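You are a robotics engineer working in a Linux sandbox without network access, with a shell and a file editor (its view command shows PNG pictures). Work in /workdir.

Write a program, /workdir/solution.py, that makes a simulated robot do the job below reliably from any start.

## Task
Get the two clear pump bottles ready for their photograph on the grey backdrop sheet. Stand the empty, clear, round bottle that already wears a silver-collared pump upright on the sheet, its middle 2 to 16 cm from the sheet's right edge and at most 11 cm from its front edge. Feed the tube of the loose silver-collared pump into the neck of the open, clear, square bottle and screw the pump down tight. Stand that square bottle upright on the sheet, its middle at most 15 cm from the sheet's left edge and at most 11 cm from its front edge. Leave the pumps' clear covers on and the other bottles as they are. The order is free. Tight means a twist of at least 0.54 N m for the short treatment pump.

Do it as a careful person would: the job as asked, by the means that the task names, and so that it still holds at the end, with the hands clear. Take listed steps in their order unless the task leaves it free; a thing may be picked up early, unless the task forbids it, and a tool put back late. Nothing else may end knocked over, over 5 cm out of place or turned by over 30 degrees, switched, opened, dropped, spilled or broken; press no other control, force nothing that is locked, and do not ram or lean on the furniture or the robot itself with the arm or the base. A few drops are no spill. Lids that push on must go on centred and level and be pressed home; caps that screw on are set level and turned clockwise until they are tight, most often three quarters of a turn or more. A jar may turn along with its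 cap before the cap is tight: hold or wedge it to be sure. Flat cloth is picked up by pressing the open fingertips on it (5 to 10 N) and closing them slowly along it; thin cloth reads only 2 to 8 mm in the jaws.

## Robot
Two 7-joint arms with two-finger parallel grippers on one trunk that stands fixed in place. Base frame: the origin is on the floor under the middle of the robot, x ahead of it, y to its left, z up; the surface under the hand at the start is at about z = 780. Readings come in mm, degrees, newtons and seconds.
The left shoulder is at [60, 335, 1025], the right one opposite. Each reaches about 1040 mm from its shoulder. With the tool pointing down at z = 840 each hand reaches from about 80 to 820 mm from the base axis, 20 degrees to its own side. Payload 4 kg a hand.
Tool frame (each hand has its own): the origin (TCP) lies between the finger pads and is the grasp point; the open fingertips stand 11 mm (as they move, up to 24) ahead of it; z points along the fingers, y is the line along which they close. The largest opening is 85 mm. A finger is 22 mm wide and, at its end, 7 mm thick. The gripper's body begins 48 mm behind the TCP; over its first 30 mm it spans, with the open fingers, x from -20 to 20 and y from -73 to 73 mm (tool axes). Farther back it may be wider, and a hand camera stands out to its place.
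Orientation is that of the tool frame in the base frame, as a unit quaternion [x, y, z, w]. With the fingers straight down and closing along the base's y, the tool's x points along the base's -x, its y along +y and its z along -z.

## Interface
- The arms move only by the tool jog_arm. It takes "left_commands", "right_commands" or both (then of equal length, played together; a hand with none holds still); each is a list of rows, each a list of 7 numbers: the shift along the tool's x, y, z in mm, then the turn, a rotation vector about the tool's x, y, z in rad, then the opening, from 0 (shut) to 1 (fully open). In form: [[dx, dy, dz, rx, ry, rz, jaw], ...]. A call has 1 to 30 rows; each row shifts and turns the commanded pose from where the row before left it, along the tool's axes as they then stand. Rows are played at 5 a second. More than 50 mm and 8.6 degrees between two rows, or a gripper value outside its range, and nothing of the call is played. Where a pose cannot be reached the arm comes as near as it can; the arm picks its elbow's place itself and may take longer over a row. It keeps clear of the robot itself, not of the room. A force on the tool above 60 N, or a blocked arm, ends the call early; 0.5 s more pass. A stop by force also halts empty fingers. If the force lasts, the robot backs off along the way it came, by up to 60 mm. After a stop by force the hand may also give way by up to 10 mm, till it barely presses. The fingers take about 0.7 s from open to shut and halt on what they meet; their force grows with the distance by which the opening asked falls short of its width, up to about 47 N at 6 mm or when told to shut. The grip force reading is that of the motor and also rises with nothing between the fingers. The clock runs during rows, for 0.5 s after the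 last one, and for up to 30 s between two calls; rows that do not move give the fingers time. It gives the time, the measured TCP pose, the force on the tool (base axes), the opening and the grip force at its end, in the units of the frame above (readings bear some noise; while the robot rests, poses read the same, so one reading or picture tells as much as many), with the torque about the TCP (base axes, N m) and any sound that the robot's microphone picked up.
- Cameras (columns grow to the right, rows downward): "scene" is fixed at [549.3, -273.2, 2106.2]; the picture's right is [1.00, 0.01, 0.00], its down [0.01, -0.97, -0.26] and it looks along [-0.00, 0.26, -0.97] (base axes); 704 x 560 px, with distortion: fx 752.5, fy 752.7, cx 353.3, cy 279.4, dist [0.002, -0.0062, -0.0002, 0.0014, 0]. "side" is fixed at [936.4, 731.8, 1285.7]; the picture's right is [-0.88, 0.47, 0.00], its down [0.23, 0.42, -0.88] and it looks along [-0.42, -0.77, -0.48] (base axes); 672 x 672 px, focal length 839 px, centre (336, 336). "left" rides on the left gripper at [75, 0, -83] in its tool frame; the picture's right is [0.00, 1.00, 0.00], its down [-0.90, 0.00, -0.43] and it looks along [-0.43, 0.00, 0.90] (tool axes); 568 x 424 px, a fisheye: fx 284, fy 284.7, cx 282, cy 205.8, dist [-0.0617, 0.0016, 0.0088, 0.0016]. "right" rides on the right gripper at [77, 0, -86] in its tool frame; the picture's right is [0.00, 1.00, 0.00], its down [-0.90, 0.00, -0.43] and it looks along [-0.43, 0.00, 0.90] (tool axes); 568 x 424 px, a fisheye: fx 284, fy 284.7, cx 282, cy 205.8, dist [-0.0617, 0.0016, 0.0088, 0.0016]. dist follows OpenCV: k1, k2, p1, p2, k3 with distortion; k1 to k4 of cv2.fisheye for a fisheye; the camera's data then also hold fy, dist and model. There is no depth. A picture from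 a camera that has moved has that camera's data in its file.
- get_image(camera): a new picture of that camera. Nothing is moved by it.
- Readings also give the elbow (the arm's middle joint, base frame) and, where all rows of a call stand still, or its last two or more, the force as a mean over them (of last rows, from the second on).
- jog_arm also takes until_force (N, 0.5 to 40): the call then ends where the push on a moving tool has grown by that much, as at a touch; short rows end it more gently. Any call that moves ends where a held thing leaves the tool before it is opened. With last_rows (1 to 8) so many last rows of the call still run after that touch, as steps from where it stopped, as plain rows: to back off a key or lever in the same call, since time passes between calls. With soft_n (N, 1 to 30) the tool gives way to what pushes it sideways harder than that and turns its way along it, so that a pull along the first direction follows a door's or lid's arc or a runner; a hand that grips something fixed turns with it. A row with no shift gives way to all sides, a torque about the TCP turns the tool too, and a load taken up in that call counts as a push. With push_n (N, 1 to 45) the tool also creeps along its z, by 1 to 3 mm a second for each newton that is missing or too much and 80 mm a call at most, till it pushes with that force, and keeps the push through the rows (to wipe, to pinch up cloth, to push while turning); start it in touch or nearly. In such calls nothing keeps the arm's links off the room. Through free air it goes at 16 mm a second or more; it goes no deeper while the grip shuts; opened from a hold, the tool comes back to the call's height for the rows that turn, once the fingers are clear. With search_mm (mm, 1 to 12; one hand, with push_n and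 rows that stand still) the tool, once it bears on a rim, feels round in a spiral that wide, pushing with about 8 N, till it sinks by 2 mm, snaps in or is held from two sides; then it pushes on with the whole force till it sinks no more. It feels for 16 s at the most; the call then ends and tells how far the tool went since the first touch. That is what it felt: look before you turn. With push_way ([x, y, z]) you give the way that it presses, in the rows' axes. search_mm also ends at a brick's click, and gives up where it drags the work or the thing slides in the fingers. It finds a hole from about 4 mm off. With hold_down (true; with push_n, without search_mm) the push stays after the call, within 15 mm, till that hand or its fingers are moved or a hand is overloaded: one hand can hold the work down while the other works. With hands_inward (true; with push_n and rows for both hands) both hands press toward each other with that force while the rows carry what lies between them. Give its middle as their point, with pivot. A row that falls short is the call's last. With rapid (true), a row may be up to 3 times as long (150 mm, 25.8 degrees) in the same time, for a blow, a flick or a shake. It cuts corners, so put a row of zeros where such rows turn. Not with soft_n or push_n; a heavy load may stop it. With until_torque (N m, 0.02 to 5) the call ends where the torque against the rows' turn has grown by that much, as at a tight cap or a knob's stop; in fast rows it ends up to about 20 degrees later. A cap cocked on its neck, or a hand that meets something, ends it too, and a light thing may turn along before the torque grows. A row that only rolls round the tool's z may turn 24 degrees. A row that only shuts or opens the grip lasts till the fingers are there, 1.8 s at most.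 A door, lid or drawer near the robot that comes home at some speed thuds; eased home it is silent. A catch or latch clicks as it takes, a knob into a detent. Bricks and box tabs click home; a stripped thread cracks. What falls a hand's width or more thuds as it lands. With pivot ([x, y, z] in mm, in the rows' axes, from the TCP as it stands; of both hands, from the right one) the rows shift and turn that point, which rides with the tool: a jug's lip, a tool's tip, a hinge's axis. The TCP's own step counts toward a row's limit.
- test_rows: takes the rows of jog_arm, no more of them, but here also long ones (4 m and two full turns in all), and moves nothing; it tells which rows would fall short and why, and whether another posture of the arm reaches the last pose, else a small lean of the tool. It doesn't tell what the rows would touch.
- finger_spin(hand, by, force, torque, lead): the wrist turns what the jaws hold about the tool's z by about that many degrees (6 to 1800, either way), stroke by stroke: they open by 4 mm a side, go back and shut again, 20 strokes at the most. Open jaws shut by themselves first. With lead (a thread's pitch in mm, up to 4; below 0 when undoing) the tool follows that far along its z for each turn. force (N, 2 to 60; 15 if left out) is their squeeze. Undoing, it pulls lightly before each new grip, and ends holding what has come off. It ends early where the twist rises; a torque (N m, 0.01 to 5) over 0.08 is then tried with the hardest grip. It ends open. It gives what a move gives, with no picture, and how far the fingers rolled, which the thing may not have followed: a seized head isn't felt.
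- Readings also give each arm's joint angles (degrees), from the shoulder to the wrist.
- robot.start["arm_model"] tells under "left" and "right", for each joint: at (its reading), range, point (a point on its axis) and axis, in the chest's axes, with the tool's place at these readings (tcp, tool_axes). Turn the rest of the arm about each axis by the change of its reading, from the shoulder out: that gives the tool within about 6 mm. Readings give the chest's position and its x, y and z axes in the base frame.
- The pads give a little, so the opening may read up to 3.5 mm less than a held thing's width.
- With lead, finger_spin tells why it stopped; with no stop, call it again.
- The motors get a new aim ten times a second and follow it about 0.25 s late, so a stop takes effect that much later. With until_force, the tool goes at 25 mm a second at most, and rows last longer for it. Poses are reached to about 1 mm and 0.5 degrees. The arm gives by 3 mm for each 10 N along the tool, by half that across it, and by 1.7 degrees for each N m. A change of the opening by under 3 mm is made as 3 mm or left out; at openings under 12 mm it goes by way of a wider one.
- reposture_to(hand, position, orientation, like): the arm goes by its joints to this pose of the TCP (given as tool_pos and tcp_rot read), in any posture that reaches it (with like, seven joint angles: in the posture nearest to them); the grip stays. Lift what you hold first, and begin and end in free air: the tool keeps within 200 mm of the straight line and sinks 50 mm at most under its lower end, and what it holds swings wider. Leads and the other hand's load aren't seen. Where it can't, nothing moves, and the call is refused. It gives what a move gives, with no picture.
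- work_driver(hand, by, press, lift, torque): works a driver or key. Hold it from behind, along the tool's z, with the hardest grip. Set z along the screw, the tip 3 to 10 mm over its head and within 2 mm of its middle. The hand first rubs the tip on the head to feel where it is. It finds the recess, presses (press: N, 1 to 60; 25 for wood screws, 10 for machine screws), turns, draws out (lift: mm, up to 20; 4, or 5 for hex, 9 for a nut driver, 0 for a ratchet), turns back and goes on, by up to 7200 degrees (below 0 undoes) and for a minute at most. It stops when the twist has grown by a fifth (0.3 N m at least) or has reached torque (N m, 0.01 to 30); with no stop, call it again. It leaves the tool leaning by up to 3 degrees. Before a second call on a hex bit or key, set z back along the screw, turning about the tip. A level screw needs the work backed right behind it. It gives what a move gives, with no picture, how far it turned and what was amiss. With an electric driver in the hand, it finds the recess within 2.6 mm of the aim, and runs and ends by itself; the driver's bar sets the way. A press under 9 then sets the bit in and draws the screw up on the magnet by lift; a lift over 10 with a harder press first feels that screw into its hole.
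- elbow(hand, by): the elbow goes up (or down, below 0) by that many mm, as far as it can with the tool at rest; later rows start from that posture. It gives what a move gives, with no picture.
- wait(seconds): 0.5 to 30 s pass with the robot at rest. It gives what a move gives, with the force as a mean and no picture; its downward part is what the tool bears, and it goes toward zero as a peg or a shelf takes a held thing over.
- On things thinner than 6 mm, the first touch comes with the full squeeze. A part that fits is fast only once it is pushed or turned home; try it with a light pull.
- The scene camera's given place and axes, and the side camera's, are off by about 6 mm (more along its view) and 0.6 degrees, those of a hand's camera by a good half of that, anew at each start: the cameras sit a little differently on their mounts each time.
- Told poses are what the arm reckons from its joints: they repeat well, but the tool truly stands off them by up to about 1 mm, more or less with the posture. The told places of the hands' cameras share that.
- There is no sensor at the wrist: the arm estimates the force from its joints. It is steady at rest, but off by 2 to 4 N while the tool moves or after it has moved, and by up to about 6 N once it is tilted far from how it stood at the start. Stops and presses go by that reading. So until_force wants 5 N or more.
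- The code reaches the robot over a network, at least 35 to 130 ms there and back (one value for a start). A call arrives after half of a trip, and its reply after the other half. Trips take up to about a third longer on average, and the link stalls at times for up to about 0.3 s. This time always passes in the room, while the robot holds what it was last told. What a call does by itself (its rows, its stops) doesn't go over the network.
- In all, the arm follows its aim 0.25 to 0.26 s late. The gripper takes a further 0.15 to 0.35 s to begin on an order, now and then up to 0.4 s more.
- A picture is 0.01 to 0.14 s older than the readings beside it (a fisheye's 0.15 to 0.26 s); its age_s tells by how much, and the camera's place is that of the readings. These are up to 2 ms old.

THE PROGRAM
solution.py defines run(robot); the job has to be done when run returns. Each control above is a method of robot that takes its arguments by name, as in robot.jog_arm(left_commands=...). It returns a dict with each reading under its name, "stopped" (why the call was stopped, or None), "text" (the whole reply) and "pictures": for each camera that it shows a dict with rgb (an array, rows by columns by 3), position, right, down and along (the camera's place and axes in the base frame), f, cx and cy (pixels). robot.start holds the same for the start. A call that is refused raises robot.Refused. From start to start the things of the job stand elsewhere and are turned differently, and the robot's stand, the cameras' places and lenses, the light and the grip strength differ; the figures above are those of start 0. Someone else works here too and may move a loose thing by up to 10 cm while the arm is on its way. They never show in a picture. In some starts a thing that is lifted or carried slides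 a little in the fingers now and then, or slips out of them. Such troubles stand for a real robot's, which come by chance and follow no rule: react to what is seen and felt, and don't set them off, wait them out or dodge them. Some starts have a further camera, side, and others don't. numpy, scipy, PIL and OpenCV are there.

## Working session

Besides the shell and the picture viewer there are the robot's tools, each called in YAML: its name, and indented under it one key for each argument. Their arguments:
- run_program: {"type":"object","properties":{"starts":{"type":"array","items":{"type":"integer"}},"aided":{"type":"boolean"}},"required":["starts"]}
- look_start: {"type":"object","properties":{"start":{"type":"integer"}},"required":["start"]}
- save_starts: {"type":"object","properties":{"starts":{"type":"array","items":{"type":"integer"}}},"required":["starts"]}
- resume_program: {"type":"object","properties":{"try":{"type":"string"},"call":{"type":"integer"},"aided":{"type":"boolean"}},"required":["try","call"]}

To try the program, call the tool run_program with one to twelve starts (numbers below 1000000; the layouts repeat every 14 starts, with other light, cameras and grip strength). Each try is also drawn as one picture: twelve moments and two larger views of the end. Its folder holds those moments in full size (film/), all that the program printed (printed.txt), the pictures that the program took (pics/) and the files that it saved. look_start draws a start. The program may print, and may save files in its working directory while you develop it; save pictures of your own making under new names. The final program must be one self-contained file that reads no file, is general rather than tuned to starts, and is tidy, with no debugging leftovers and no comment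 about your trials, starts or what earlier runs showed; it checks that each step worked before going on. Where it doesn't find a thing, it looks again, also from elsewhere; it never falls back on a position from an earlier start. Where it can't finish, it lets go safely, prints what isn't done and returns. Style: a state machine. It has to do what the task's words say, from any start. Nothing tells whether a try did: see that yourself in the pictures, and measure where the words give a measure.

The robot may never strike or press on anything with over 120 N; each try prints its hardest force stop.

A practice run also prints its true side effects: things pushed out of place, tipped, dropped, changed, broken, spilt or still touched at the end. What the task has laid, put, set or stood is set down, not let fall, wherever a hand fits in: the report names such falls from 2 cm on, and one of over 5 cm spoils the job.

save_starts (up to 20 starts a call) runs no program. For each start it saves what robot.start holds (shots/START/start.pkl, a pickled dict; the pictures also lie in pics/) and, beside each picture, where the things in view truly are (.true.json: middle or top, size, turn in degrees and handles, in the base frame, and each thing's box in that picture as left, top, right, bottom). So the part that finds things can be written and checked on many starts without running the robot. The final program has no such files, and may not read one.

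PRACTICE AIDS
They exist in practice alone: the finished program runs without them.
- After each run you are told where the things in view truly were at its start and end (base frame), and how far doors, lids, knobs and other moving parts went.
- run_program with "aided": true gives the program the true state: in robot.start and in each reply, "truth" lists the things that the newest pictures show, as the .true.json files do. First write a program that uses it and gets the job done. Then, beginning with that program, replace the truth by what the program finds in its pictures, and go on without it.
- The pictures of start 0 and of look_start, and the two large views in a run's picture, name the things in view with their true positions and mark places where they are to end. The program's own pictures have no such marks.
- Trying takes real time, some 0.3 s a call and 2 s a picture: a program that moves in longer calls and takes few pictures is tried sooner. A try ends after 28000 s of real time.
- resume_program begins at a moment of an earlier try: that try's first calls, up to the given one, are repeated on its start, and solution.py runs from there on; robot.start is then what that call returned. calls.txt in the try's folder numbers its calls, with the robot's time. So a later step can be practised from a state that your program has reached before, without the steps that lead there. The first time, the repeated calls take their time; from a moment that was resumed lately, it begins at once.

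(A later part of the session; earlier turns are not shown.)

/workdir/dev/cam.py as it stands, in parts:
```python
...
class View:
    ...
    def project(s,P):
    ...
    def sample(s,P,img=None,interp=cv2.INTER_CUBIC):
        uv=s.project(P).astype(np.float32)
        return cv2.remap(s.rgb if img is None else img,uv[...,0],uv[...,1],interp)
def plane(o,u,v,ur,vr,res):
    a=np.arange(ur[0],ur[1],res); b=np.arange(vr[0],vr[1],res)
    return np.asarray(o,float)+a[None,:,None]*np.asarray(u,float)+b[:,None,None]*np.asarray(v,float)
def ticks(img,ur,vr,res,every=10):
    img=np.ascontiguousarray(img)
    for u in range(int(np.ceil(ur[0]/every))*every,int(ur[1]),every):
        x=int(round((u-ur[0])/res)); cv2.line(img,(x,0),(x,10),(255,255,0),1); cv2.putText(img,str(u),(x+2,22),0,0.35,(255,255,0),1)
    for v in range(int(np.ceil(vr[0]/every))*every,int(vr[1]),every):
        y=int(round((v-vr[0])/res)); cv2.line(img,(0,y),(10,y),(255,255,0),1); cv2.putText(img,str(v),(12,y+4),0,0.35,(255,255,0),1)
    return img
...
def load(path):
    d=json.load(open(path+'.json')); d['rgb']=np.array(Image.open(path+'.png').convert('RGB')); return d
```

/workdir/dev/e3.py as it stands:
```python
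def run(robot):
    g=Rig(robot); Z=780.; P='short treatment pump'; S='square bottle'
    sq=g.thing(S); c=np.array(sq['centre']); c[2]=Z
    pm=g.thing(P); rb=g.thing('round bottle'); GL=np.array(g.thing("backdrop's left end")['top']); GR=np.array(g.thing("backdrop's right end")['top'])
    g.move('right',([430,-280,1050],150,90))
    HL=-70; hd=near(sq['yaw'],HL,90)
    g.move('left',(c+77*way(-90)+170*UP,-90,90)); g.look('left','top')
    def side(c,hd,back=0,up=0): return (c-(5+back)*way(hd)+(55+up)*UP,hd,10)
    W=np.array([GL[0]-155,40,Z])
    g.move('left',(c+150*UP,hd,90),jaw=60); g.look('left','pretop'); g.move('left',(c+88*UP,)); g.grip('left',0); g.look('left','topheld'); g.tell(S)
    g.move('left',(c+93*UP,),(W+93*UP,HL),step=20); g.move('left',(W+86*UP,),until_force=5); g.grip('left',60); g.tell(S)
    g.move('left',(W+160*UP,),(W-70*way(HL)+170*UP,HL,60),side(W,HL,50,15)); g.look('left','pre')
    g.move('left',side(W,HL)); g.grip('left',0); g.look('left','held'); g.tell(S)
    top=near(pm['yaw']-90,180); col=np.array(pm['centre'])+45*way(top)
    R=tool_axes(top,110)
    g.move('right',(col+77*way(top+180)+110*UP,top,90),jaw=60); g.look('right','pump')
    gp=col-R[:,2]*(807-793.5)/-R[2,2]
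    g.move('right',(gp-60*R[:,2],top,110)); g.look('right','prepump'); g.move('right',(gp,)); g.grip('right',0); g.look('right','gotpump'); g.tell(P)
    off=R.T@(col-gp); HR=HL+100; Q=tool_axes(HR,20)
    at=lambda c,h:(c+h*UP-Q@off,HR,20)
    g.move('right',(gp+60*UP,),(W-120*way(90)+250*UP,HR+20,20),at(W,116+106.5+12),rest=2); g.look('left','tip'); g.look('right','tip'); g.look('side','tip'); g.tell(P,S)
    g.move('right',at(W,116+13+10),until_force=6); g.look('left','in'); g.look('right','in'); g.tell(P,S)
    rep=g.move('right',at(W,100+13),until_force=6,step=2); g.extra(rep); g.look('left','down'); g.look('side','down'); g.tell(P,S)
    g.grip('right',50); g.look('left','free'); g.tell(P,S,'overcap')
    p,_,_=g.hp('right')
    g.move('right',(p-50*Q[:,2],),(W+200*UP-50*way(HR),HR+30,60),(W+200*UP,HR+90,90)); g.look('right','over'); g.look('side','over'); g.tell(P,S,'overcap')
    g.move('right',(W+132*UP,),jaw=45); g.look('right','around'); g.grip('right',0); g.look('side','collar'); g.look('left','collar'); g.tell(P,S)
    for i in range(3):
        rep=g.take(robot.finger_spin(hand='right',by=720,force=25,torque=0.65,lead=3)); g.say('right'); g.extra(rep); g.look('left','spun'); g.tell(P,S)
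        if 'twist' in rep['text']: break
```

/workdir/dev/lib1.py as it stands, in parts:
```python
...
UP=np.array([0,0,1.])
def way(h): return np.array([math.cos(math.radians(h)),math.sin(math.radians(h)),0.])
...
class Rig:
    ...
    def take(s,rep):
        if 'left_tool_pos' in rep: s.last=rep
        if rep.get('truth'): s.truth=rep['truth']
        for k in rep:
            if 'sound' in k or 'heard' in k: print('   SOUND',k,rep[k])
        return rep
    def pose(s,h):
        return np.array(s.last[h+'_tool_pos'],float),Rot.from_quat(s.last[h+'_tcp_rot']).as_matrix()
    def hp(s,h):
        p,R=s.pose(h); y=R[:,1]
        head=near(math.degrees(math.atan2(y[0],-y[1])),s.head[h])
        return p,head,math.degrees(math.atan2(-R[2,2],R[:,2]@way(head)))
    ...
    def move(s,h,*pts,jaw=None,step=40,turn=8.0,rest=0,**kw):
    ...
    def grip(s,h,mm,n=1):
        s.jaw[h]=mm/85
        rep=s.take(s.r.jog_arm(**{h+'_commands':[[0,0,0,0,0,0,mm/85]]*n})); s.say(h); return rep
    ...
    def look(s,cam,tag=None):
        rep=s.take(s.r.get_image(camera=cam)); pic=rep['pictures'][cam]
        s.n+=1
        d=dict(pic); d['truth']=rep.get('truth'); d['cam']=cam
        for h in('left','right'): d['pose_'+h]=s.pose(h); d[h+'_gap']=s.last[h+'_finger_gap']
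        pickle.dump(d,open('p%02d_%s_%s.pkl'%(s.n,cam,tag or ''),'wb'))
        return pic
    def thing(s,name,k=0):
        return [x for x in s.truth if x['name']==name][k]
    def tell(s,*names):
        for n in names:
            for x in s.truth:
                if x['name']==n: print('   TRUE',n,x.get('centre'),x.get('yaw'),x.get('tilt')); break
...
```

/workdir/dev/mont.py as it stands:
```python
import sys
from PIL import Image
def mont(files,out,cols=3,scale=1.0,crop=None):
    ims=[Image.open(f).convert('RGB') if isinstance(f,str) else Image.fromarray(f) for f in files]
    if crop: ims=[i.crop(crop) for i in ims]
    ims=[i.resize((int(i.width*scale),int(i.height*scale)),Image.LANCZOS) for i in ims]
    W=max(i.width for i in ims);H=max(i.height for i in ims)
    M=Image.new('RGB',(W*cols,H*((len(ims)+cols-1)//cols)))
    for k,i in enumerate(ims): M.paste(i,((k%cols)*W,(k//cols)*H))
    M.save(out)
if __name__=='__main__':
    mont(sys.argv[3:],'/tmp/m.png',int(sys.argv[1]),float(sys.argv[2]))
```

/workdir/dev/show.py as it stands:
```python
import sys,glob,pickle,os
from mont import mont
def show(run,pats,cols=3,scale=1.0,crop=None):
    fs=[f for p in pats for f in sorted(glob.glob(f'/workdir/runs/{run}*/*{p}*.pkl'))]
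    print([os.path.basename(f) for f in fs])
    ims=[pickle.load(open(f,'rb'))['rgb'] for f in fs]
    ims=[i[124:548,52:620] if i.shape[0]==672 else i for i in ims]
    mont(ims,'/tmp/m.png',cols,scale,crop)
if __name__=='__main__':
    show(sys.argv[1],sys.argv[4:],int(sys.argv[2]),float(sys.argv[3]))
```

View /tmp/m.png

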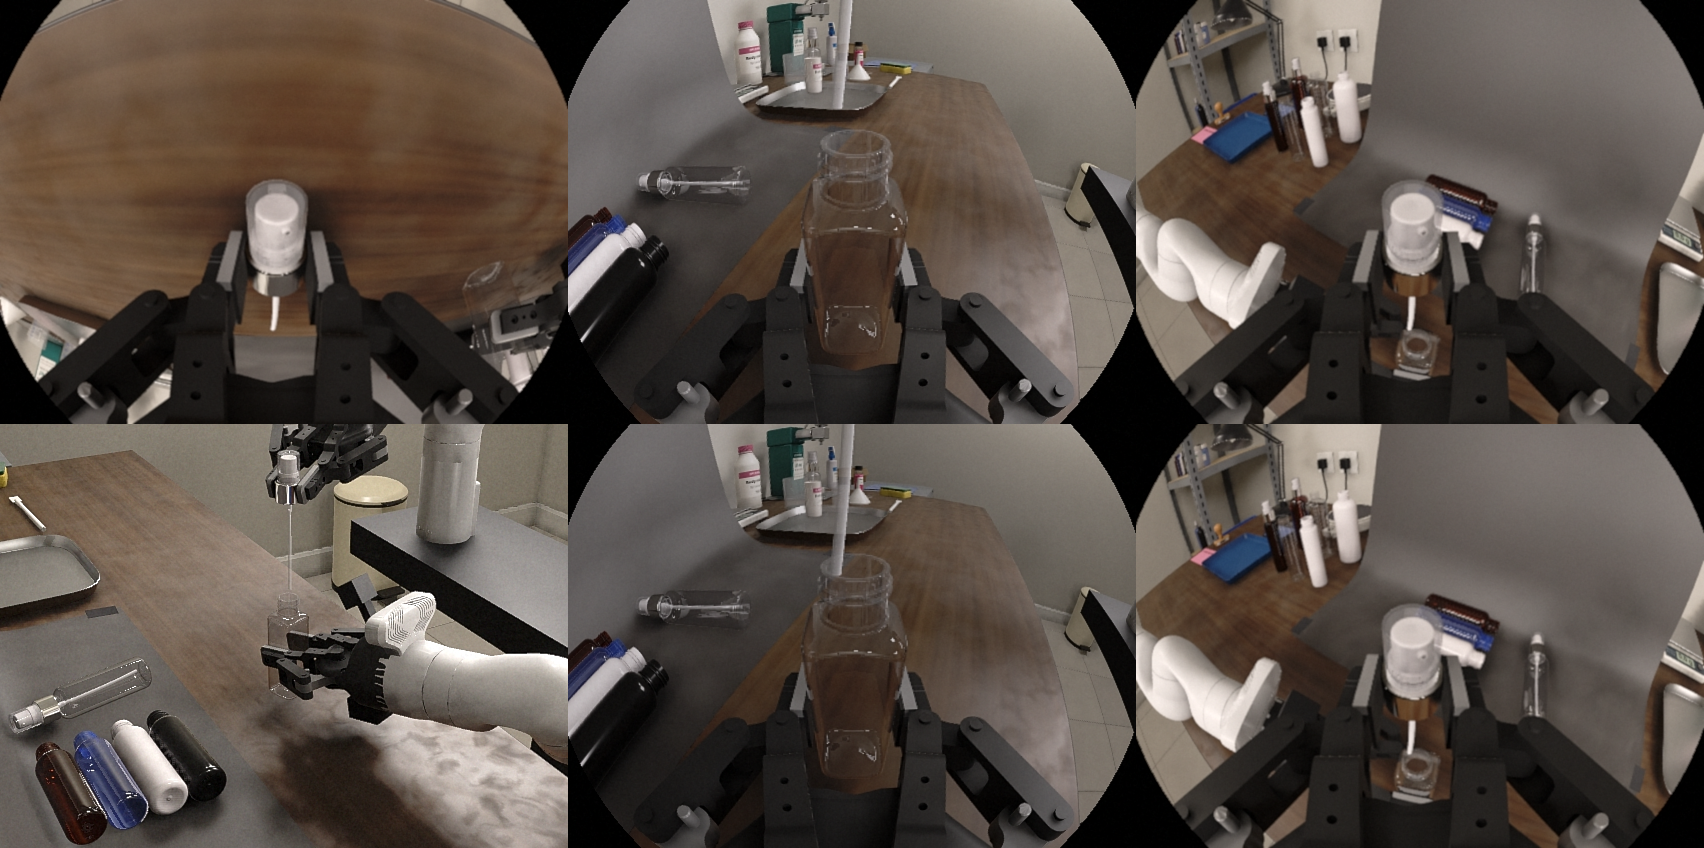

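```bash
cd /workdir/dev; rm /tmp/m.png; python3 - <<'EOF'
import sys,glob; sys.path.insert(0,'/workdir/dev')
from cam import *; from mont import mont
from scipy.spatial.transform import Rotation as Rot
out=[]
for s,h in ((0,'left'),(0,'right'),(5,'right'),(3,'left')):
    d=pickle.load(open(f'/workdir/shots/{s}/start.pkl','rb')); v=View(d['pictures'][h]); p=np.array(d[h+'_tool_pos']); Q=Rot.from_quat(d[h+'_tcp_rot']).as_matrix()
    print(Q.T@(v.pos-p),np.round(v.R@Q,3).tolist())
    ur,vr=(-70,70),(-25,40); res=.2
    im=v.sample(plane(p+11*Q[:,0],Q[:,1],-Q[:,2],ur,vr,res))
    out.append(ticks(im,ur,vr,res,10))
mont(out,'/tmp/m.png',2)
EOF
```

```text
[ 75.00125      0.54999875 -82.7       ] [[0.0, 1.0, -0.0], [-0.902, 0.0, -0.431], [-0.431, 0.0, 0.902]]
[ 76.1   1.1 -86.3] [[-0.001, 1.0, -0.0], [-0.902, -0.002, -0.431], [-0.431, -0.0, 0.902]]
[ 76.25578858   0.8        -86.20571158] [[-0.002, 1.0, -0.001], [-0.903, -0.002, -0.429], [-0.429, 0.001, 0.903]]
[ 77.101674    -0.67399665 -85.901674  ] [[-0.001, 1.0, 0.001], [-0.903, -0.001, -0.429], [-0.429, -0.002, 0.903]]
```

View /tmp/m.png

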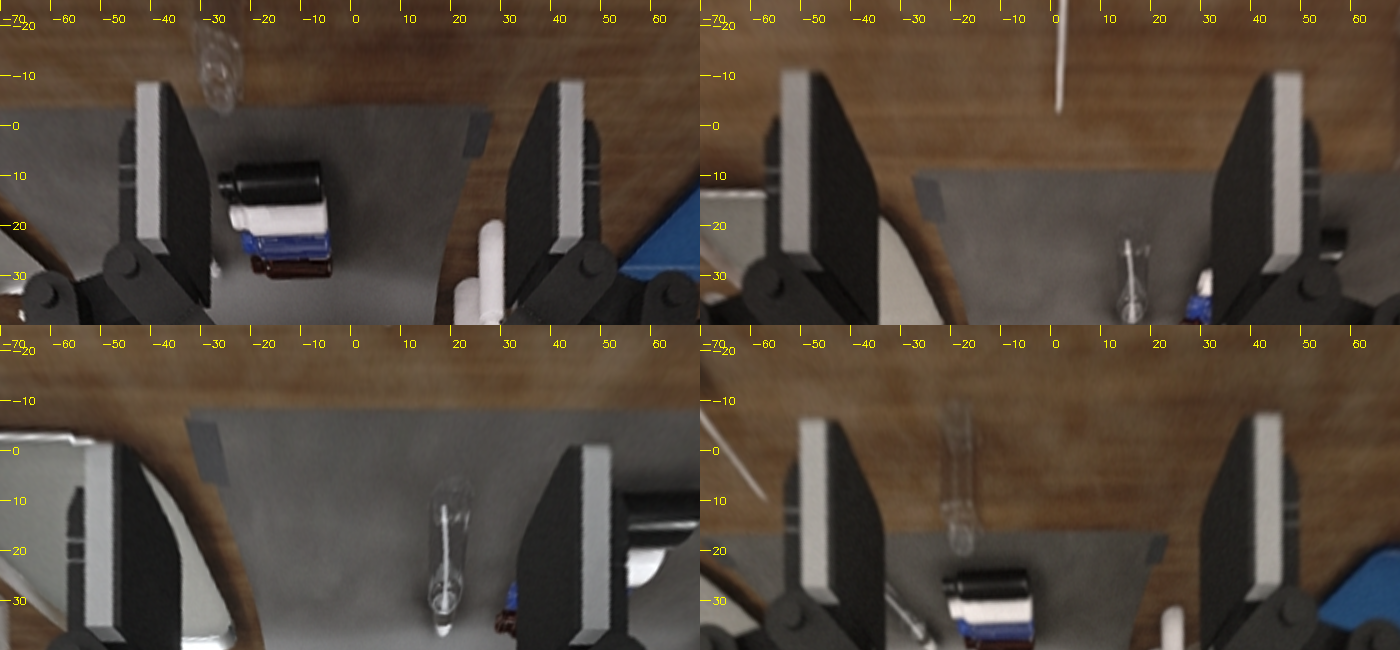

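```bash
cd /workdir/dev; cat > calib.py <<'EOF'
import sys,glob,os,pickle,copy
from cam import *
from scipy.spatial.transform import Rotation as Rot
from scipy import optimize, ndimage
def grey(v,s=0.7): return cv2.GaussianBlur(v.rgb.astype(np.float32).mean(2),(0,0),s)
def at(v,img,P):
    uv=v.project(P); return ndimage.map_coordinates(img,[uv[...,1],uv[...,0]],order=1,mode='nearest')
def toolview(pic,p,Q):
    v=View(pic); v.pos=Q.T@(v.pos-p); v.R=v.R@Q; return v
def pad_edges(yi=42.55,w=5.2,z0=-28,z1=7):
    P=[];N=[]
    for s in(-1,1):
        for z in np.linspace(z0+3,z1-2,12):
            P+=[[11,s*yi,z],[11,s*(yi+w),z]]; N+=[[0,s,0],[0,-s,0]]
        for y in np.linspace(yi+1.3,yi+w-1.3,5):
            P+=[[11,s*y,z0],[11,s*y,z1]]; N+=[[0,0,1.5],[0,0,-1.5]]
    return np.array(P,float),np.array(N,float)
def fit_pads(v,geo={},free=False):
    g=np.log(grey(v)+20); P,N=pad_edges(**geo)
    def sc(d,e,P=P,N=N): return (at(v,g,P+e*N-d[...,None,:])-at(v,g,P-e*N-d[...,None,:])).mean(-1)
    a=np.arange(-14,14.1,1.4); D=np.stack(np.meshgrid(a,a,a),-1).reshape(-1,3)
    d=D[sc(D,1.4).argmax()]
    r=optimize.minimize(lambda d:-sc(d,.6),d,method='Nelder-Mead',options=dict(initial_simplex=d+np.vstack([np.zeros(3),np.eye(3)]),xatol=.02,fatol=1e-4))
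    if free:
        x=np.r_[r.x,5.2,-28]
        r=optimize.minimize(lambda x:-sc(x[:3],.6,*pad_edges(w=x[3],z0=x[4])),x,method='Nelder-Mead',options=dict(initial_simplex=x+np.vstack([np.zeros(5),np.eye(5)*.5]),xatol=.02,fatol=1e-4))
    return r.x,-r.fun
if __name__=='__main__':
    A=[]
    for s in sorted(map(int,os.listdir('/workdir/shots'))):
        d=pickle.load(open(f'/workdir/shots/{s}/start.pkl','rb'))
        for h in('left','right'):
            v=toolview(d['pictures'][h],np.array(d[h+'_tool_pos']),Rot.from_quat(d[h+'_tcp_rot']).as_matrix())
            x,f=fit_pads(v,free=True); A.append(np.r_[x,f,v.pos])
            if s<4: print(s,h,np.round(A[-1],2))
    A=np.array(A); np.set_printoptions(precision=2,suppress=True)
    print(A.mean(0),A.std(0),A.min(0),A.max(0),sep='\n')
EOF
python3 calib.py
```

```text
0 left [  4.38  -1.92  -8.17   5.27 -26.83   0.73  75.     0.55 -82.7 ]
0 right [ -5.21   1.52   4.2    5.5  -26.39   0.67  76.1    1.1  -86.3 ]
1 left [-6.000e-02 -1.260e+00 -5.220e+00  5.290e+00 -2.855e+01  6.800e-01
  7.660e+01 -8.000e-01 -8.540e+01]
1 right [ -1.2    4.4    0.71   5.39 -28.61   0.62  76.33  -0.73 -86.15]
2 left [ -2.49  -0.28  -4.49   5.43 -26.9    0.69  76.23   0.23 -85.85]
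2 right [-1.690e+00  1.140e+00  4.000e-02  5.430e+00 -2.667e+01  6.800e-01
  7.613e+01  4.700e-01 -8.635e+01]
3 left [ -0.12   1.86   0.42   5.59 -29.     0.62  77.1   -0.67 -85.9 ]
3 right [ -5.06   5.11   7.94   5.35 -28.55   0.69  77.07  -0.7  -86.15]
[ -2.45   0.54   1.57   5.35 -27.92   0.68  76.85   0.03 -85.92]
[2.61 1.87 3.87 0.14 0.88 0.05 0.63 0.6  0.47]
[ -7.75  -3.51  -8.17   5.15 -29.1    0.53  75.    -1.25 -86.5 ]
[  4.87   5.11  13.38   5.73 -26.39   0.76  78.1    1.1  -82.7 ]
```

```bash
cd /workdir/dev; cat > planecal.py <<'EOF'
from calib import *
from mont import mont
np.set_printoptions(precision=2,suppress=True,linewidth=150)
def handview(d,x):
    p,Q=d['pose_'+d['cam']]; v=View(d)
    dR=Rot.from_rotvec(np.radians(x[3:6])).as_matrix()
    v.pos=v.pos+Q@x[:3]; v.R=v.R@Q@dR.T@Q.T
    return v
def planecal(ds,x0,xr,yr,res=1.5,Z=780.,dbg=False):
    G=plane([0,0,0],[1,0,0],[0,1,0],xr,yr,res)
    imgs=[];masks=[]
    for d in ds:
        im=cv2.GaussianBlur(d['rgb'].astype(np.float32),(0,0),.8); 
        imgs.append(np.log(im+10))
        v=handview(d,x0); uv=v.project(G+[0,0,Z]); ray=v.pos-(G+[0,0,Z])
        m=(uv[...,1]>8)&(uv[...,1]<232)&(np.hypot(uv[...,0]-282,uv[...,1]-206)<265)&(ray[...,2]/np.linalg.norm(ray,axis=-1)>.45)
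        masks.append(m)
    def orth(x):
        o=[]
        for d,im in zip(ds,imgs):
            a=handview(d,x).sample(G+[0,0,Z+x[6]],im,cv2.INTER_CUBIC)
            o.append(cv2.GaussianBlur(a,(0,0),2/res)-cv2.GaussianBlur(a,(0,0),7/res))
        return o
    def f(x):
        o=orth(x); r=[]
        for i in range(len(ds)):
            for j in range(i):
                m=(masks[i]&masks[j])[::2,::2]; r.append((o[i]-o[j])[::2,::2][m].ravel())
        return np.concatenate(r)
    x=x0.copy(); h=np.array([.5,.5,.5,.15,.15,.15,.5]); pr=np.array([5,5,5,.4,.4,.4,.05])
    for it in range(8):
        r=f(x); J=np.stack([(f(x+e)-f(x-e))/(2*h[k]) for k,e in enumerate(np.diag(h))],1)
        s=1.5*np.median(np.abs(r)); w=1/(1+(r/(2*s))**2)**2/s**2/30
        H=J.T@(J*w[:,None])+np.diag(1/pr**2); dx=-np.linalg.solve(H,J.T@(w*r)+x/pr**2); x+=1.5*dx
    if dbg: mont([np.clip(128+1500*o*m[...,None],0,255).astype(np.uint8) for o,m in zip(orth(x),masks)],'/tmp/m.png',6,1.5)
    return x,np.sqrt(np.diag(np.linalg.inv(H))),s
def startd(s,h):
    d=pickle.load(open(f'/workdir/shots/{s}/start.pkl','rb')); e=dict(d['pictures'][h]); e['cam']=h
    e['pose_'+h]=(np.array(d[h+'_tool_pos']),Rot.from_quat(d[h+'_tcp_rot']).as_matrix()); return e
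if __name__=='__main__':
    ds=[startd(0,'left')]+[pickle.load(open(f,'rb')) for f in sorted(glob.glob('/workdir/runs/006*/*left*.pkl'))[:4]]
    x,_=fit_pads(toolview(ds[0],*ds[0]['pose_left'])); print(x)
    print(planecal(ds,np.r_[x,0,0,0,0],(440,700),(-80,330),dbg=True))
    print(planecal(ds,np.zeros(7),(440,700),(-80,330)))
    ds=[startd(0,'right')]+[pickle.load(open(f,'rb')) for f in sorted(glob.glob('/workdir/runs/006*/*right*.pkl')) if 'pump' in f and 'got' not in f or 'over' in f]
    x,_=fit_pads(toolview(ds[0],*ds[0]['pose_right'])); print(x,len(ds))
    print(planecal(ds,np.r_[x,0,0,0,0],(440,700),(-280,130)))
EOF
time python3 planecal.py
```

```text
[ 4.31 -1.9  -7.59]
(array([  8.63,  -0.35, -11.67,   0.  ,  -0.52,   0.35,  -0.03]), array([0.15, 0.15, 0.17, 0.03, 0.02, 0.03, 0.05]), np.float32(0.011657238))
(array([ 5.4 ,  0.05, -9.57, -0.26, -0.41,  0.75, -0.01]), array([0.15, 0.15, 0.16, 0.03, 0.02, 0.03, 0.04]), np.float32(0.011389732))
[-5.39  1.53  4.65] 4
(array([-4.02,  2.48,  1.66,  0.2 , -0.17, -0.14, -0.  ]), array([0.13, 0.13, 0.15, 0.03, 0.03, 0.02, 0.05]), np.float32(0.021444798))
real	0m19.869s
user	0m21.461s
sys	0m0.384s
```

```bash
cd /workdir/dev; cat > calib2.py <<'EOF'
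from calib import *
np.set_printoptions(precision=2,suppress=True,linewidth=150)
def edges(yi,w,z1,xn=11,xf=-11,yf=None):
    P=[];N=[]; yf=yi if yf is None else yf
    for s in(-1,1):
        for z in np.linspace(z1-29,z1-2,10):
            P+=[[xn,s*yi,z],[xn,s*(yi+w),z]]; N+=[[0,s,0],[0,-s,0]]
        for y in np.linspace(yi+1.3,yi+w-1.3,6):
            P+=[[xn,s*y,z1]]; N+=[[0,0,-1.5]]
    return np.array(P,float),np.array(N,float)
def fit(v,geo,d=None):
    g=np.log(grey(v)+20); P,N=edges(*geo)
    def sc(d,e): return (at(v,g,P+e*N-d[...,None,:])-at(v,g,P-e*N-d[...,None,:])).mean(-1)
    if d is None:
        a=np.arange(-14,14.1,1.4); D=np.stack(np.meshgrid(a,a,a),-1).reshape(-1,3)
        d=D[sc(D,1.4).argmax()]
    r=optimize.minimize(lambda d:-sc(d,.6),d,method='Nelder-Mead',options=dict(initial_simplex=d+np.vstack([np.zeros(3),np.eye(3)]),xatol=.02,fatol=1e-4))
    return r.x,-r.fun
if __name__=='__main__':
  V=[]
  for s in sorted(map(int,os.listdir('/workdir/shots'))):
    d=pickle.load(open(f'/workdir/shots/{s}/start.pkl','rb'))
    for h in('left','right'): V.append(toolview(d['pictures'][h],np.array(d[h+'_tool_pos']),Rot.from_quat(d[h+'_tcp_rot']).as_matrix()))
  for geo in ((42.55,5.35,7),(44.2,5.55,5.5)):
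    A=np.array([np.r_[fit(v,geo)] for v in V]); print(geo,A[0::2].mean(0),A[1::2].mean(0),A.std(0),A.min(0),A[:2],sep='\n')
  acc=0
  for v,a in zip(V,A):
    v.pos=v.pos+a[:3]; ur,vr=(-90,90),(-20,70); res=.125
    acc=acc+v.sample(plane([11,0,0],[0,1,0],[0,0,-1],ur,vr,res)).astype(float)
  Image.fromarray(ticks((255*(acc/len(V)/255)**.7).astype(np.uint8),ur,vr,res,10)).save('/tmp/m.png')
  print(np.corrcoef(A[:,:3].T)); print(np.c_[A[:28,:3],np.array([v.pos-a[:3] for v,a in zip(V,A)])[:28]][0::2])
EOF
python3 calib2.py
```

```text
(42.55, 5.35, 7)
[-2.2   0.51  0.98  0.72]
[-2.74  0.57  2.18  0.68]
[2.59 1.88 3.85 0.06]
[-7.7  -3.49 -8.17  0.52]
[[ 4.43 -1.9  -8.17  0.76]
 [-5.29  1.52  4.34  0.66]]
(44.2, 5.55, 5.5)
[ 0.26  0.53 -4.02  0.69]
[-0.3   0.6  -2.72  0.66]
[2.68 1.94 4.   0.06]
[ -5.43  -3.57 -13.3    0.5 ]
[[  7.06  -1.99 -13.3    0.74]
 [ -2.99   1.62  -0.45   0.64]]
[[ 1.   -0.18 -0.58]
 [-0.18  1.    0.14]
 [-0.58  0.14  1.  ]]
[[  7.06  -1.99 -13.3   75.     0.55 -82.7 ]
 [  2.48  -1.38 -10.14  76.6   -0.8  -85.4 ]
 [ -0.09  -0.29  -9.72  76.23   0.23 -85.85]
 [  2.19   1.9   -4.21  77.1   -0.67 -85.9 ]
 [  1.52   1.25  -5.76  77.2    0.45 -85.7 ]
 [  2.76  -1.53  -2.27  76.17   0.43 -85.65]
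 [ -1.6    0.32  -5.78  76.73   0.7  -85.75]
 [ -1.6   -0.47  -0.16  76.1   -0.55 -85.9 ]
 [  0.55   1.87  -6.14  76.33  -0.75 -85.85]
 [  5.16   2.34  -3.95  76.73  -0.6  -86.05]
 [ -0.43  -0.51  -2.43  77.1   -0.77 -85.5 ]
 [  2.55   1.25  -5.27  76.6    0.63 -85.9 ]
 [  1.34   0.38  -6.42  76.9    0.6  -85.9 ]
 [ -4.72   4.16  -2.56  76.9   -0.8  -85.7 ]]
```

View /tmp/m.png

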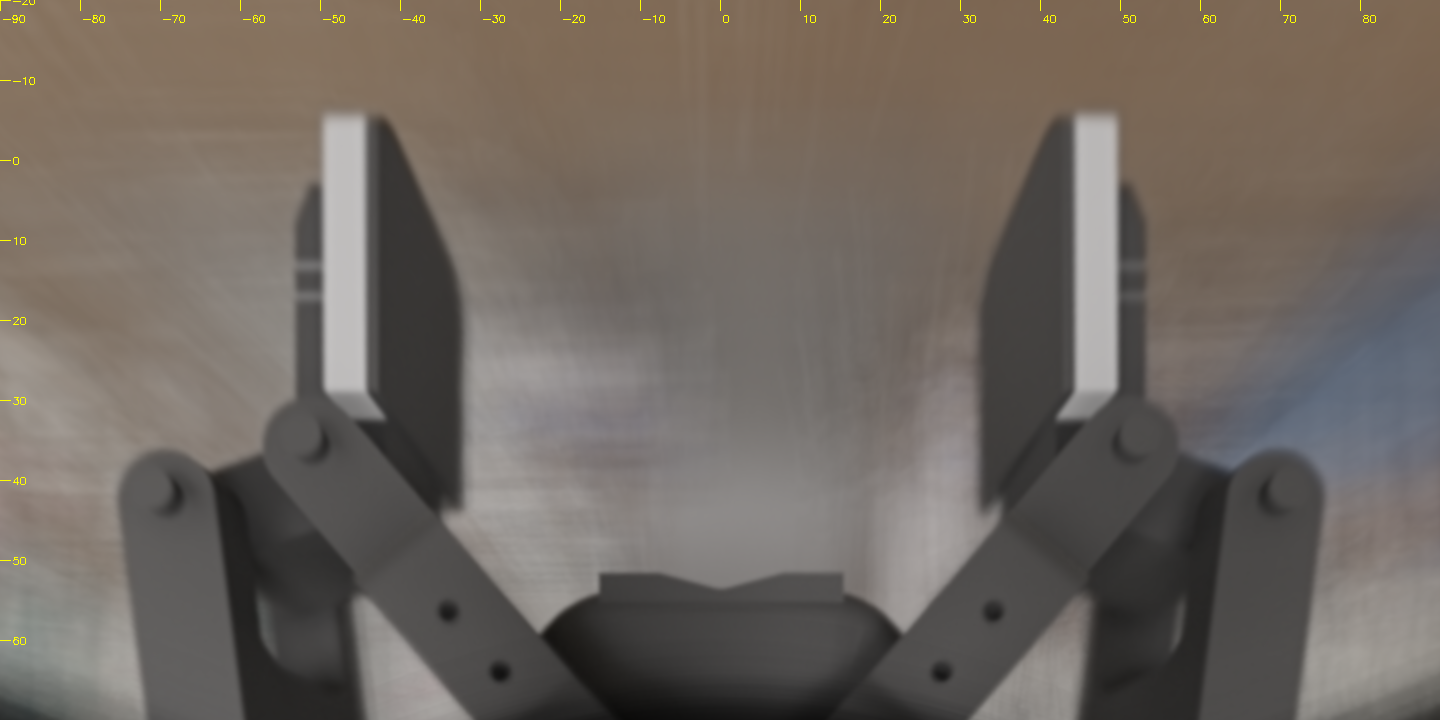

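```bash
cd /workdir/dev; cat > vis0.py <<'EOF'
from scipy import ndimage, optimize
class View:
    def __init__(s,pic,shift=(0,0,0)):
        s.rgb=np.asarray(pic['rgb']); s.pos=np.array(pic['position'],float)+shift
        s.R=np.array([pic['right'],pic['down'],pic['along']],float)
        s.f=np.array([pic['f'],pic.get('fy',pic['f'])]); s.c=np.array([pic['cx'],pic['cy']])
        s.model=pic.get('model'); s.k=np.array(pic.get('dist',[0]*5),float)
        s.white=np.log(cv2.GaussianBlur(s.rgb.min(2).astype(np.float32),(0,0),.7)+20)
    def project(s,P):
        q=(np.asarray(P,float)-s.pos)@s.R.T
        if s.model=='fisheye':
            r=np.hypot(q[...,0],q[...,1])+1e-9; t=np.arctan2(r,q[...,2]); t2=t*t; k=s.k
            xy=q[...,:2]*(t*(1+t2*(k[0]+t2*(k[1]+t2*(k[2]+t2*k[3]))))/r)[...,None]
        else:
            x,y=q[...,0]/q[...,2],q[...,1]/q[...,2]; r2=x*x+y*y; k1,k2,p1,p2,k3=s.k
            g=1+r2*(k1+r2*(k2+r2*k3))
            xy=np.stack([x*g+2*p1*x*y+p2*(r2+2*x*x),y*g+p1*(r2+2*y*y)+2*p2*x*y],-1)
        return xy*s.f+s.c
    def at(s,P,img=None):
        uv=s.project(P); return ndimage.map_coordinates(s.white if img is None else img,[uv[...,1],uv[...,0]],order=1,mode='nearest')
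def grid(*axes): return np.stack(np.meshgrid(*axes,indexing='ij'),-1).reshape(-1,len(axes))
def span(r,step): return np.arange(-r,r+1e-6,step)
def mount(v,p,Q):
    P=[];N=[]
    for s in(-1,1):
        for z in np.linspace(-20,7,10):
            P+=[[11,s*44.2,z],[11,s*49.75,z]]; N+=[[0,s,0],[0,-s,0]]
        for y in np.linspace(45.5,48.5,6):
            P+=[[11,s*y,8.9]]; N+=[[0,0,-1.5]]
    P,N=np.array(P,float),np.array(N,float)
    def sc(d,e): return (v.at(p+(P+e*N-d[:,None])@Q.T)-v.at(p+(P-e*N-d[:,None])@Q.T)).mean(-1)
    d=np.zeros(3)
    for r,st,e in((14,1.4,1.4),(1.5,.3,.6),(.3,.1,.6)):
        D=d+grid(*[span(r,st)]*3); d=D[sc(D,e).argmax()]
    return d
def find_tip(v,col,up,side):
    """col: collar middle; up: pump's axis; side: closing direction"""
    fwd=np.cross(side,up); D=grid(span(25,.5),span(9,.5))
    s=np.array([55,65,75,85,90,95,99,102,112,116,120.]); w=np.array([.5]*4+[1.5]*4+[-2.5,-1.5,-1])
    P=col-s[:,None]*up+(D[:,:1,None]*fwd+D[:,1:,None]*side)*((s/103)**1.5)[:,None]
    r=np.minimum(v.at(P)-v.at(P+3.5*side),v.at(P)-v.at(P-3.5*side))
    sc=r@w/8; k=sc.argmax()
    return col-103*up+D[k,0]*fwd+D[k,1]*side,D[k],sc[k]
EOF
python3 - <<'EOF'
s=open('e3.py').read()
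s=s.replace("    g.move('right',([430,-280,1050],150,90))","""    M={h:mount(View(robot.start['pictures'][h]),*g.pose(h)) for h in('left','right')}; print('mount',M)
    g.move('right',([430,-280,1050],150,90))""")
a=s.index("    g.move('right',(gp+60*UP,)"); b=s.index("    rep=g.move('right',at(W,100+13)")
s=s[:a]+"""    g.move('right',(gp+60*UP,),(W-120*way(90)+250*UP,HR+20,20),at(W,116+106.5+12),rest=2); g.look('left','tip'); g.tell(P,S)
    N=np.array(g.thing(S)['centre']); N[2]=Z
    p,T=g.pose('right'); v=View(g.look('right','tip'),T@M['right']); tip,D,sc=find_tip(v,p+T@off,T@Q.T@UP,T[:,1]); print('tip',tip,D,sc)
    e=(tip-(p+T@off))*[1,1,0]
    g.move('right',at(N-e,116+106.5+5),rest=2); g.look('left','tip2'); g.look('right','tip2')
    g.move('right',at(N-e,116+90),at(N,116+13+10),until_force=6); g.look('left','in'); g.look('right','in'); g.tell(P,S); W=N
    if g.pose('right')[0][2]>960: return
"""+s[b:]
open('e4.py','w').write(s)
EOF
cat lib1.py vis0.py e4.py > ../solution.py
```

```text
(no output)
```

run_program:
  starts: [0]
  aided: true

```text
start 0: the program ran to its end; ended at 134 s after 49 calls; force stops 0; side effects: square clear is still touched; picture: runs/007_start0/film.png
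truly, at the start (base frame, mm): round bottle middle [758.0, -34.0, 799.0], turned 103.0 degrees; backdrop's right end top [718.0, -165.0, 780.0], turned -90.0 degrees; square bottle middle [567.0, 110.0, 838.0], turned 72.0 degrees; backdrop's left end top [718.0, 268.0, 780.0], turned -90.0 degrees; overcap middle [487.0, -121.0, 794.0], turned -89.0 degrees; clear square bottle pump head middle [485.0, -121.0, 794.0], slid to -0.0 (shut 0.0, open 5.0); short treatment pump middle [553.0, -121.0, 794.0], turned -89.0 degrees; round bottle middle [717.0, 111.0, 799.0], turned 2.0 degrees
truly, at the end (base frame, mm): round bottle middle [758.0, -34.0, 799.0], turned 103.0 degrees; backdrop's right end top [718.0, -165.0, 780.0], turned -90.0 degrees; square bottle middle [563.0, 38.0, 838.0], turned 110.0 degrees; backdrop's left end top [718.0, 268.0, 780.0], turned -90.0 degrees; clear square bottle pump head middle [563.0, 39.0, 916.0], slid to -0.0 (shut 0.0, open 5.0); overcap middle [563.0, 39.0, 914.0], turned -36.0 degrees; short treatment pump middle [563.0, 38.0, 848.0], turned -36.0 degrees; round bottle middle [717.0, 111.0, 799.0], turned 2.0 degrees; round bottle middle [755.0, 111.0, 799.0], turned 2.0 degrees; round bottle middle [793.0, 112.0, 799.0], turned 1.0 degrees; treatment pump middle [768.0, -31.0, 799.0], turned 103.0 degrees; round bottle middle [830.0, 114.0, 799.0], turned -179.0 degrees; clear round bottle pump head middle [839.0, -15.0, 799.0], slid to -0.0 (shut 0.0, open 5.0); overcap middle [837.0, -16.0, 799.0], turned 103.0 degrees; slim bottle middle [795.0, 410.0, 854.0], turned -90.0 degrees
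truly, parts that move: clear square bottle pump head slides from 0 (shut) to 5 (open) mm: -0 at the start, -0 to -0 on the way, -0 at the end; clear lotion sample bottle pump head slides from 0 (shut) to 5 (open) mm: -0 at the start, -0 to -0 on the way, -0 at the end; clear round bottle pump head slides from 0 (shut) to 5 (open) mm: -0 at the start, -0 to -0 on the way, -0 at the end
1012.6] [30 20]  ep 0.7 eR 0.3 F [-3.5, 1.7, -2.3] Tz -0.35 gap 27.2 47.0 J [-7, 59, -81, 128, -36, -76, 68] ez 1246 
t43 r [551.2  32.3 923.4] [30 20]  ep 0.5 eR 0.2 F [-3.9, 0.4, -2.4] Tz -0.27 gap 27.2 46.5 J [-1, 71, -70, 129, -23, -84, 63] ez 1167 
   TRUE short treatment pump [563.0, 40.0, 874.0] 34.0 0
   TRUE square bottle [563.0, 38.0, 838.0] 109.0 0
t45 r [551.7  31.8 913.3] [30 20]  ep 15.4 eR 0.2 F [-3.6, 0.5, -0.1] Tz -0.22 gap 27.2 46.6 J [-1, 72, -68, 129, -21, -85, 62] ez 1161 stopped in row 9 (right hand): the force on the tool changed by as muc
   >> ["right joints allow a turn about the tool's z of: [310.0, -310.0]", "stopped in row 9 (right hand): the force on the tool changed by as much as was asked; the commanded pose now lies on the row's line, as far along as the tool got"]
   TRUE short treatment pump [564.0, 39.0, 863.0] 34.0 0
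   TRUE square bottle [563.0, 38.0, 838.0] 109.0 0
t47 r [551.7  31.8 913.2] [30 20]  F [-3.5, 0.5, -0.5] Tz -0.23 gap 49.9 0.1 J [-1, 72, -68, 129, -21, -85, 62] ez 1161 
   TRUE short treatment pump [558.0, 35.0, 863.0] 35.0 12
   TRUE square bottle [563.0, 38.0, 838.0] 109.0 0
   TRUE overcap [569.0, 43.0, 927.0] 35.0 12
t54 r [562.8  39.5 980.2] [120  90]  ep 0.6 eR 0.3 F [-0.9, 0.3, -0.6] Tz -0.02 gap 49.9 0.0 J [27, 50, -28, 45, 22, 89, 74] ez 1296 
   TRUE short treatment pump [558.0, 35.0, 862.0] 36.0 12
   TRUE square bottle [563.0, 38.0, 838.0] 109.0 0
   TRUE overcap [569.0, 43.0, 927.0] 36.0 12
t55 r [563.7  38.6 912.1] [120  90]  ep 0.8 eR 0.1 F [-2.0, 1.1, 1.1] Tz -0.02 gap 44.8 0.0 J [25, 52, -28, 54, 22, 78, 72] ez 1284 
t57 r [563.2  38.7 911.8] [120  90]  F [-3.0, 0.7, 0.9] Tz 0.04 gap 27.2 46.9 J [25, 52, -28, 54, 22, 78, 72] ez 1284 
   TRUE short treatment pump [564.0, 37.0, 859.0] 36.0 2
   TRUE square bottle [563.0, 38.0, 838.0] 109.0 0
t108 r [562.5  38.2 906. ] [-60  90]  F [-1.2, 0.6, 0.0] Tz 0.11 gap 40.0 0.1 J [41, 50, 13, 55, -10, 76, -91] ez 1295 
   >> ['fingers rolled: 720.0', 'strokes: 5']
   TRUE short treatment pump [563.0, 38.0, 849.0] 37.0 0
   TRUE square bottle [563.0, 38.0, 838.0] 109.0 0
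t133 r [561.4  38.7 905.3] [39 90]  F [-0.9, 1.0, -1.4] Tz -0.01 gap 40.3 0.1 J [33, 50, -9, 56, 7, 75, -1] ez 1296 the twist at the wrist rose to the torque asked for
   >> ['fingers rolled: 71.0', 'strokes: 3', 'stopped: the twist at the wrist rose to the torque asked for']
   TRUE short treatment pump [563.0, 38.0, 848.0] -36.0 0
   TRUE square bottle [563.0, 38.0, 838.0] 110.0 0
```

```bash
cd /workdir; grep -E "^(tip|mount)" runs/007_start0/printed.txt; cd dev; python3 show.py 007 4 .85 left_down left_free right_over right_around left_collar left_spun side_collar
```

```text
mount {'left': array([ 7. , -2. , -9.9]), 'right': array([-3. ,  1.6,  2.9])}
tip [565.64901206  48.1567959  910.09301939] [-7.  -4.5] 1.373243972659111
['p15_left_down.pkl', 'p17_left_free.pkl', 'p18_right_over.pkl', 'p20_right_around.pkl', 'p22_left_collar.pkl', 'p23_left_spun.pkl', 'p24_left_spun.pkl', 'p21_side_collar.pkl']
```

View /tmp/m.png

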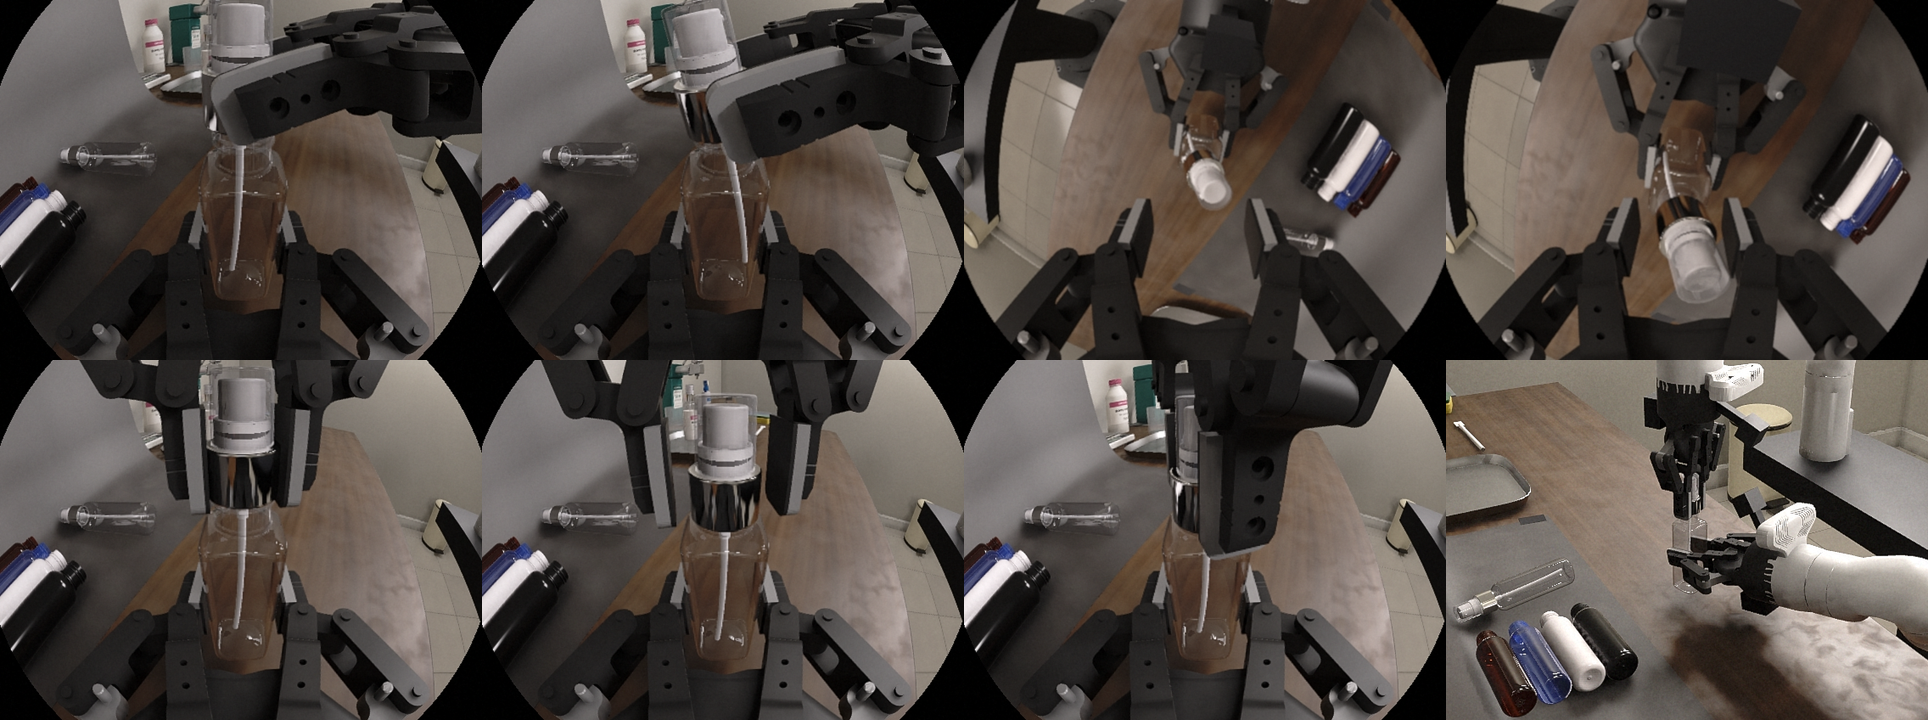

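```bash
cd /workdir; tail -8 runs/007_start0/calls.txt; cd dev; cat > e5.py <<'EOF'
def run(robot):
    g=Rig(robot); P='short treatment pump'; S='square bottle'; g.head['right']=0
    g.grip('right',0); g.look('left')
    for i in range(45):
        rep=g.take(robot.jog_arm(right_commands=[[0,0,0.04,0,0,math.radians(4),0]]+[[0,0,0,0,0,0,0]]*2))
        print(i,'head %.1f'%g.hp('right')[1],'Tr',rep['right_torque'][2],'Tl',rep['left_torque'][2],'Fz',rep['right_force'][2],g.thing(P)['yaw'],g.thing(P)['centre'][2],g.thing(S)['yaw'],rep['stopped'])
EOF
cat lib1.py vis0.py e5.py > ../solution.py
```

```text
42 55.5 s get_image
43 57.2 s jog_arm
44 57.3 s get_image
45 57.4 s get_image
46 108.0 s finger_spin
47 108.2 s get_image
48 133.4 s finger_spin
49 133.5 s get_image
```

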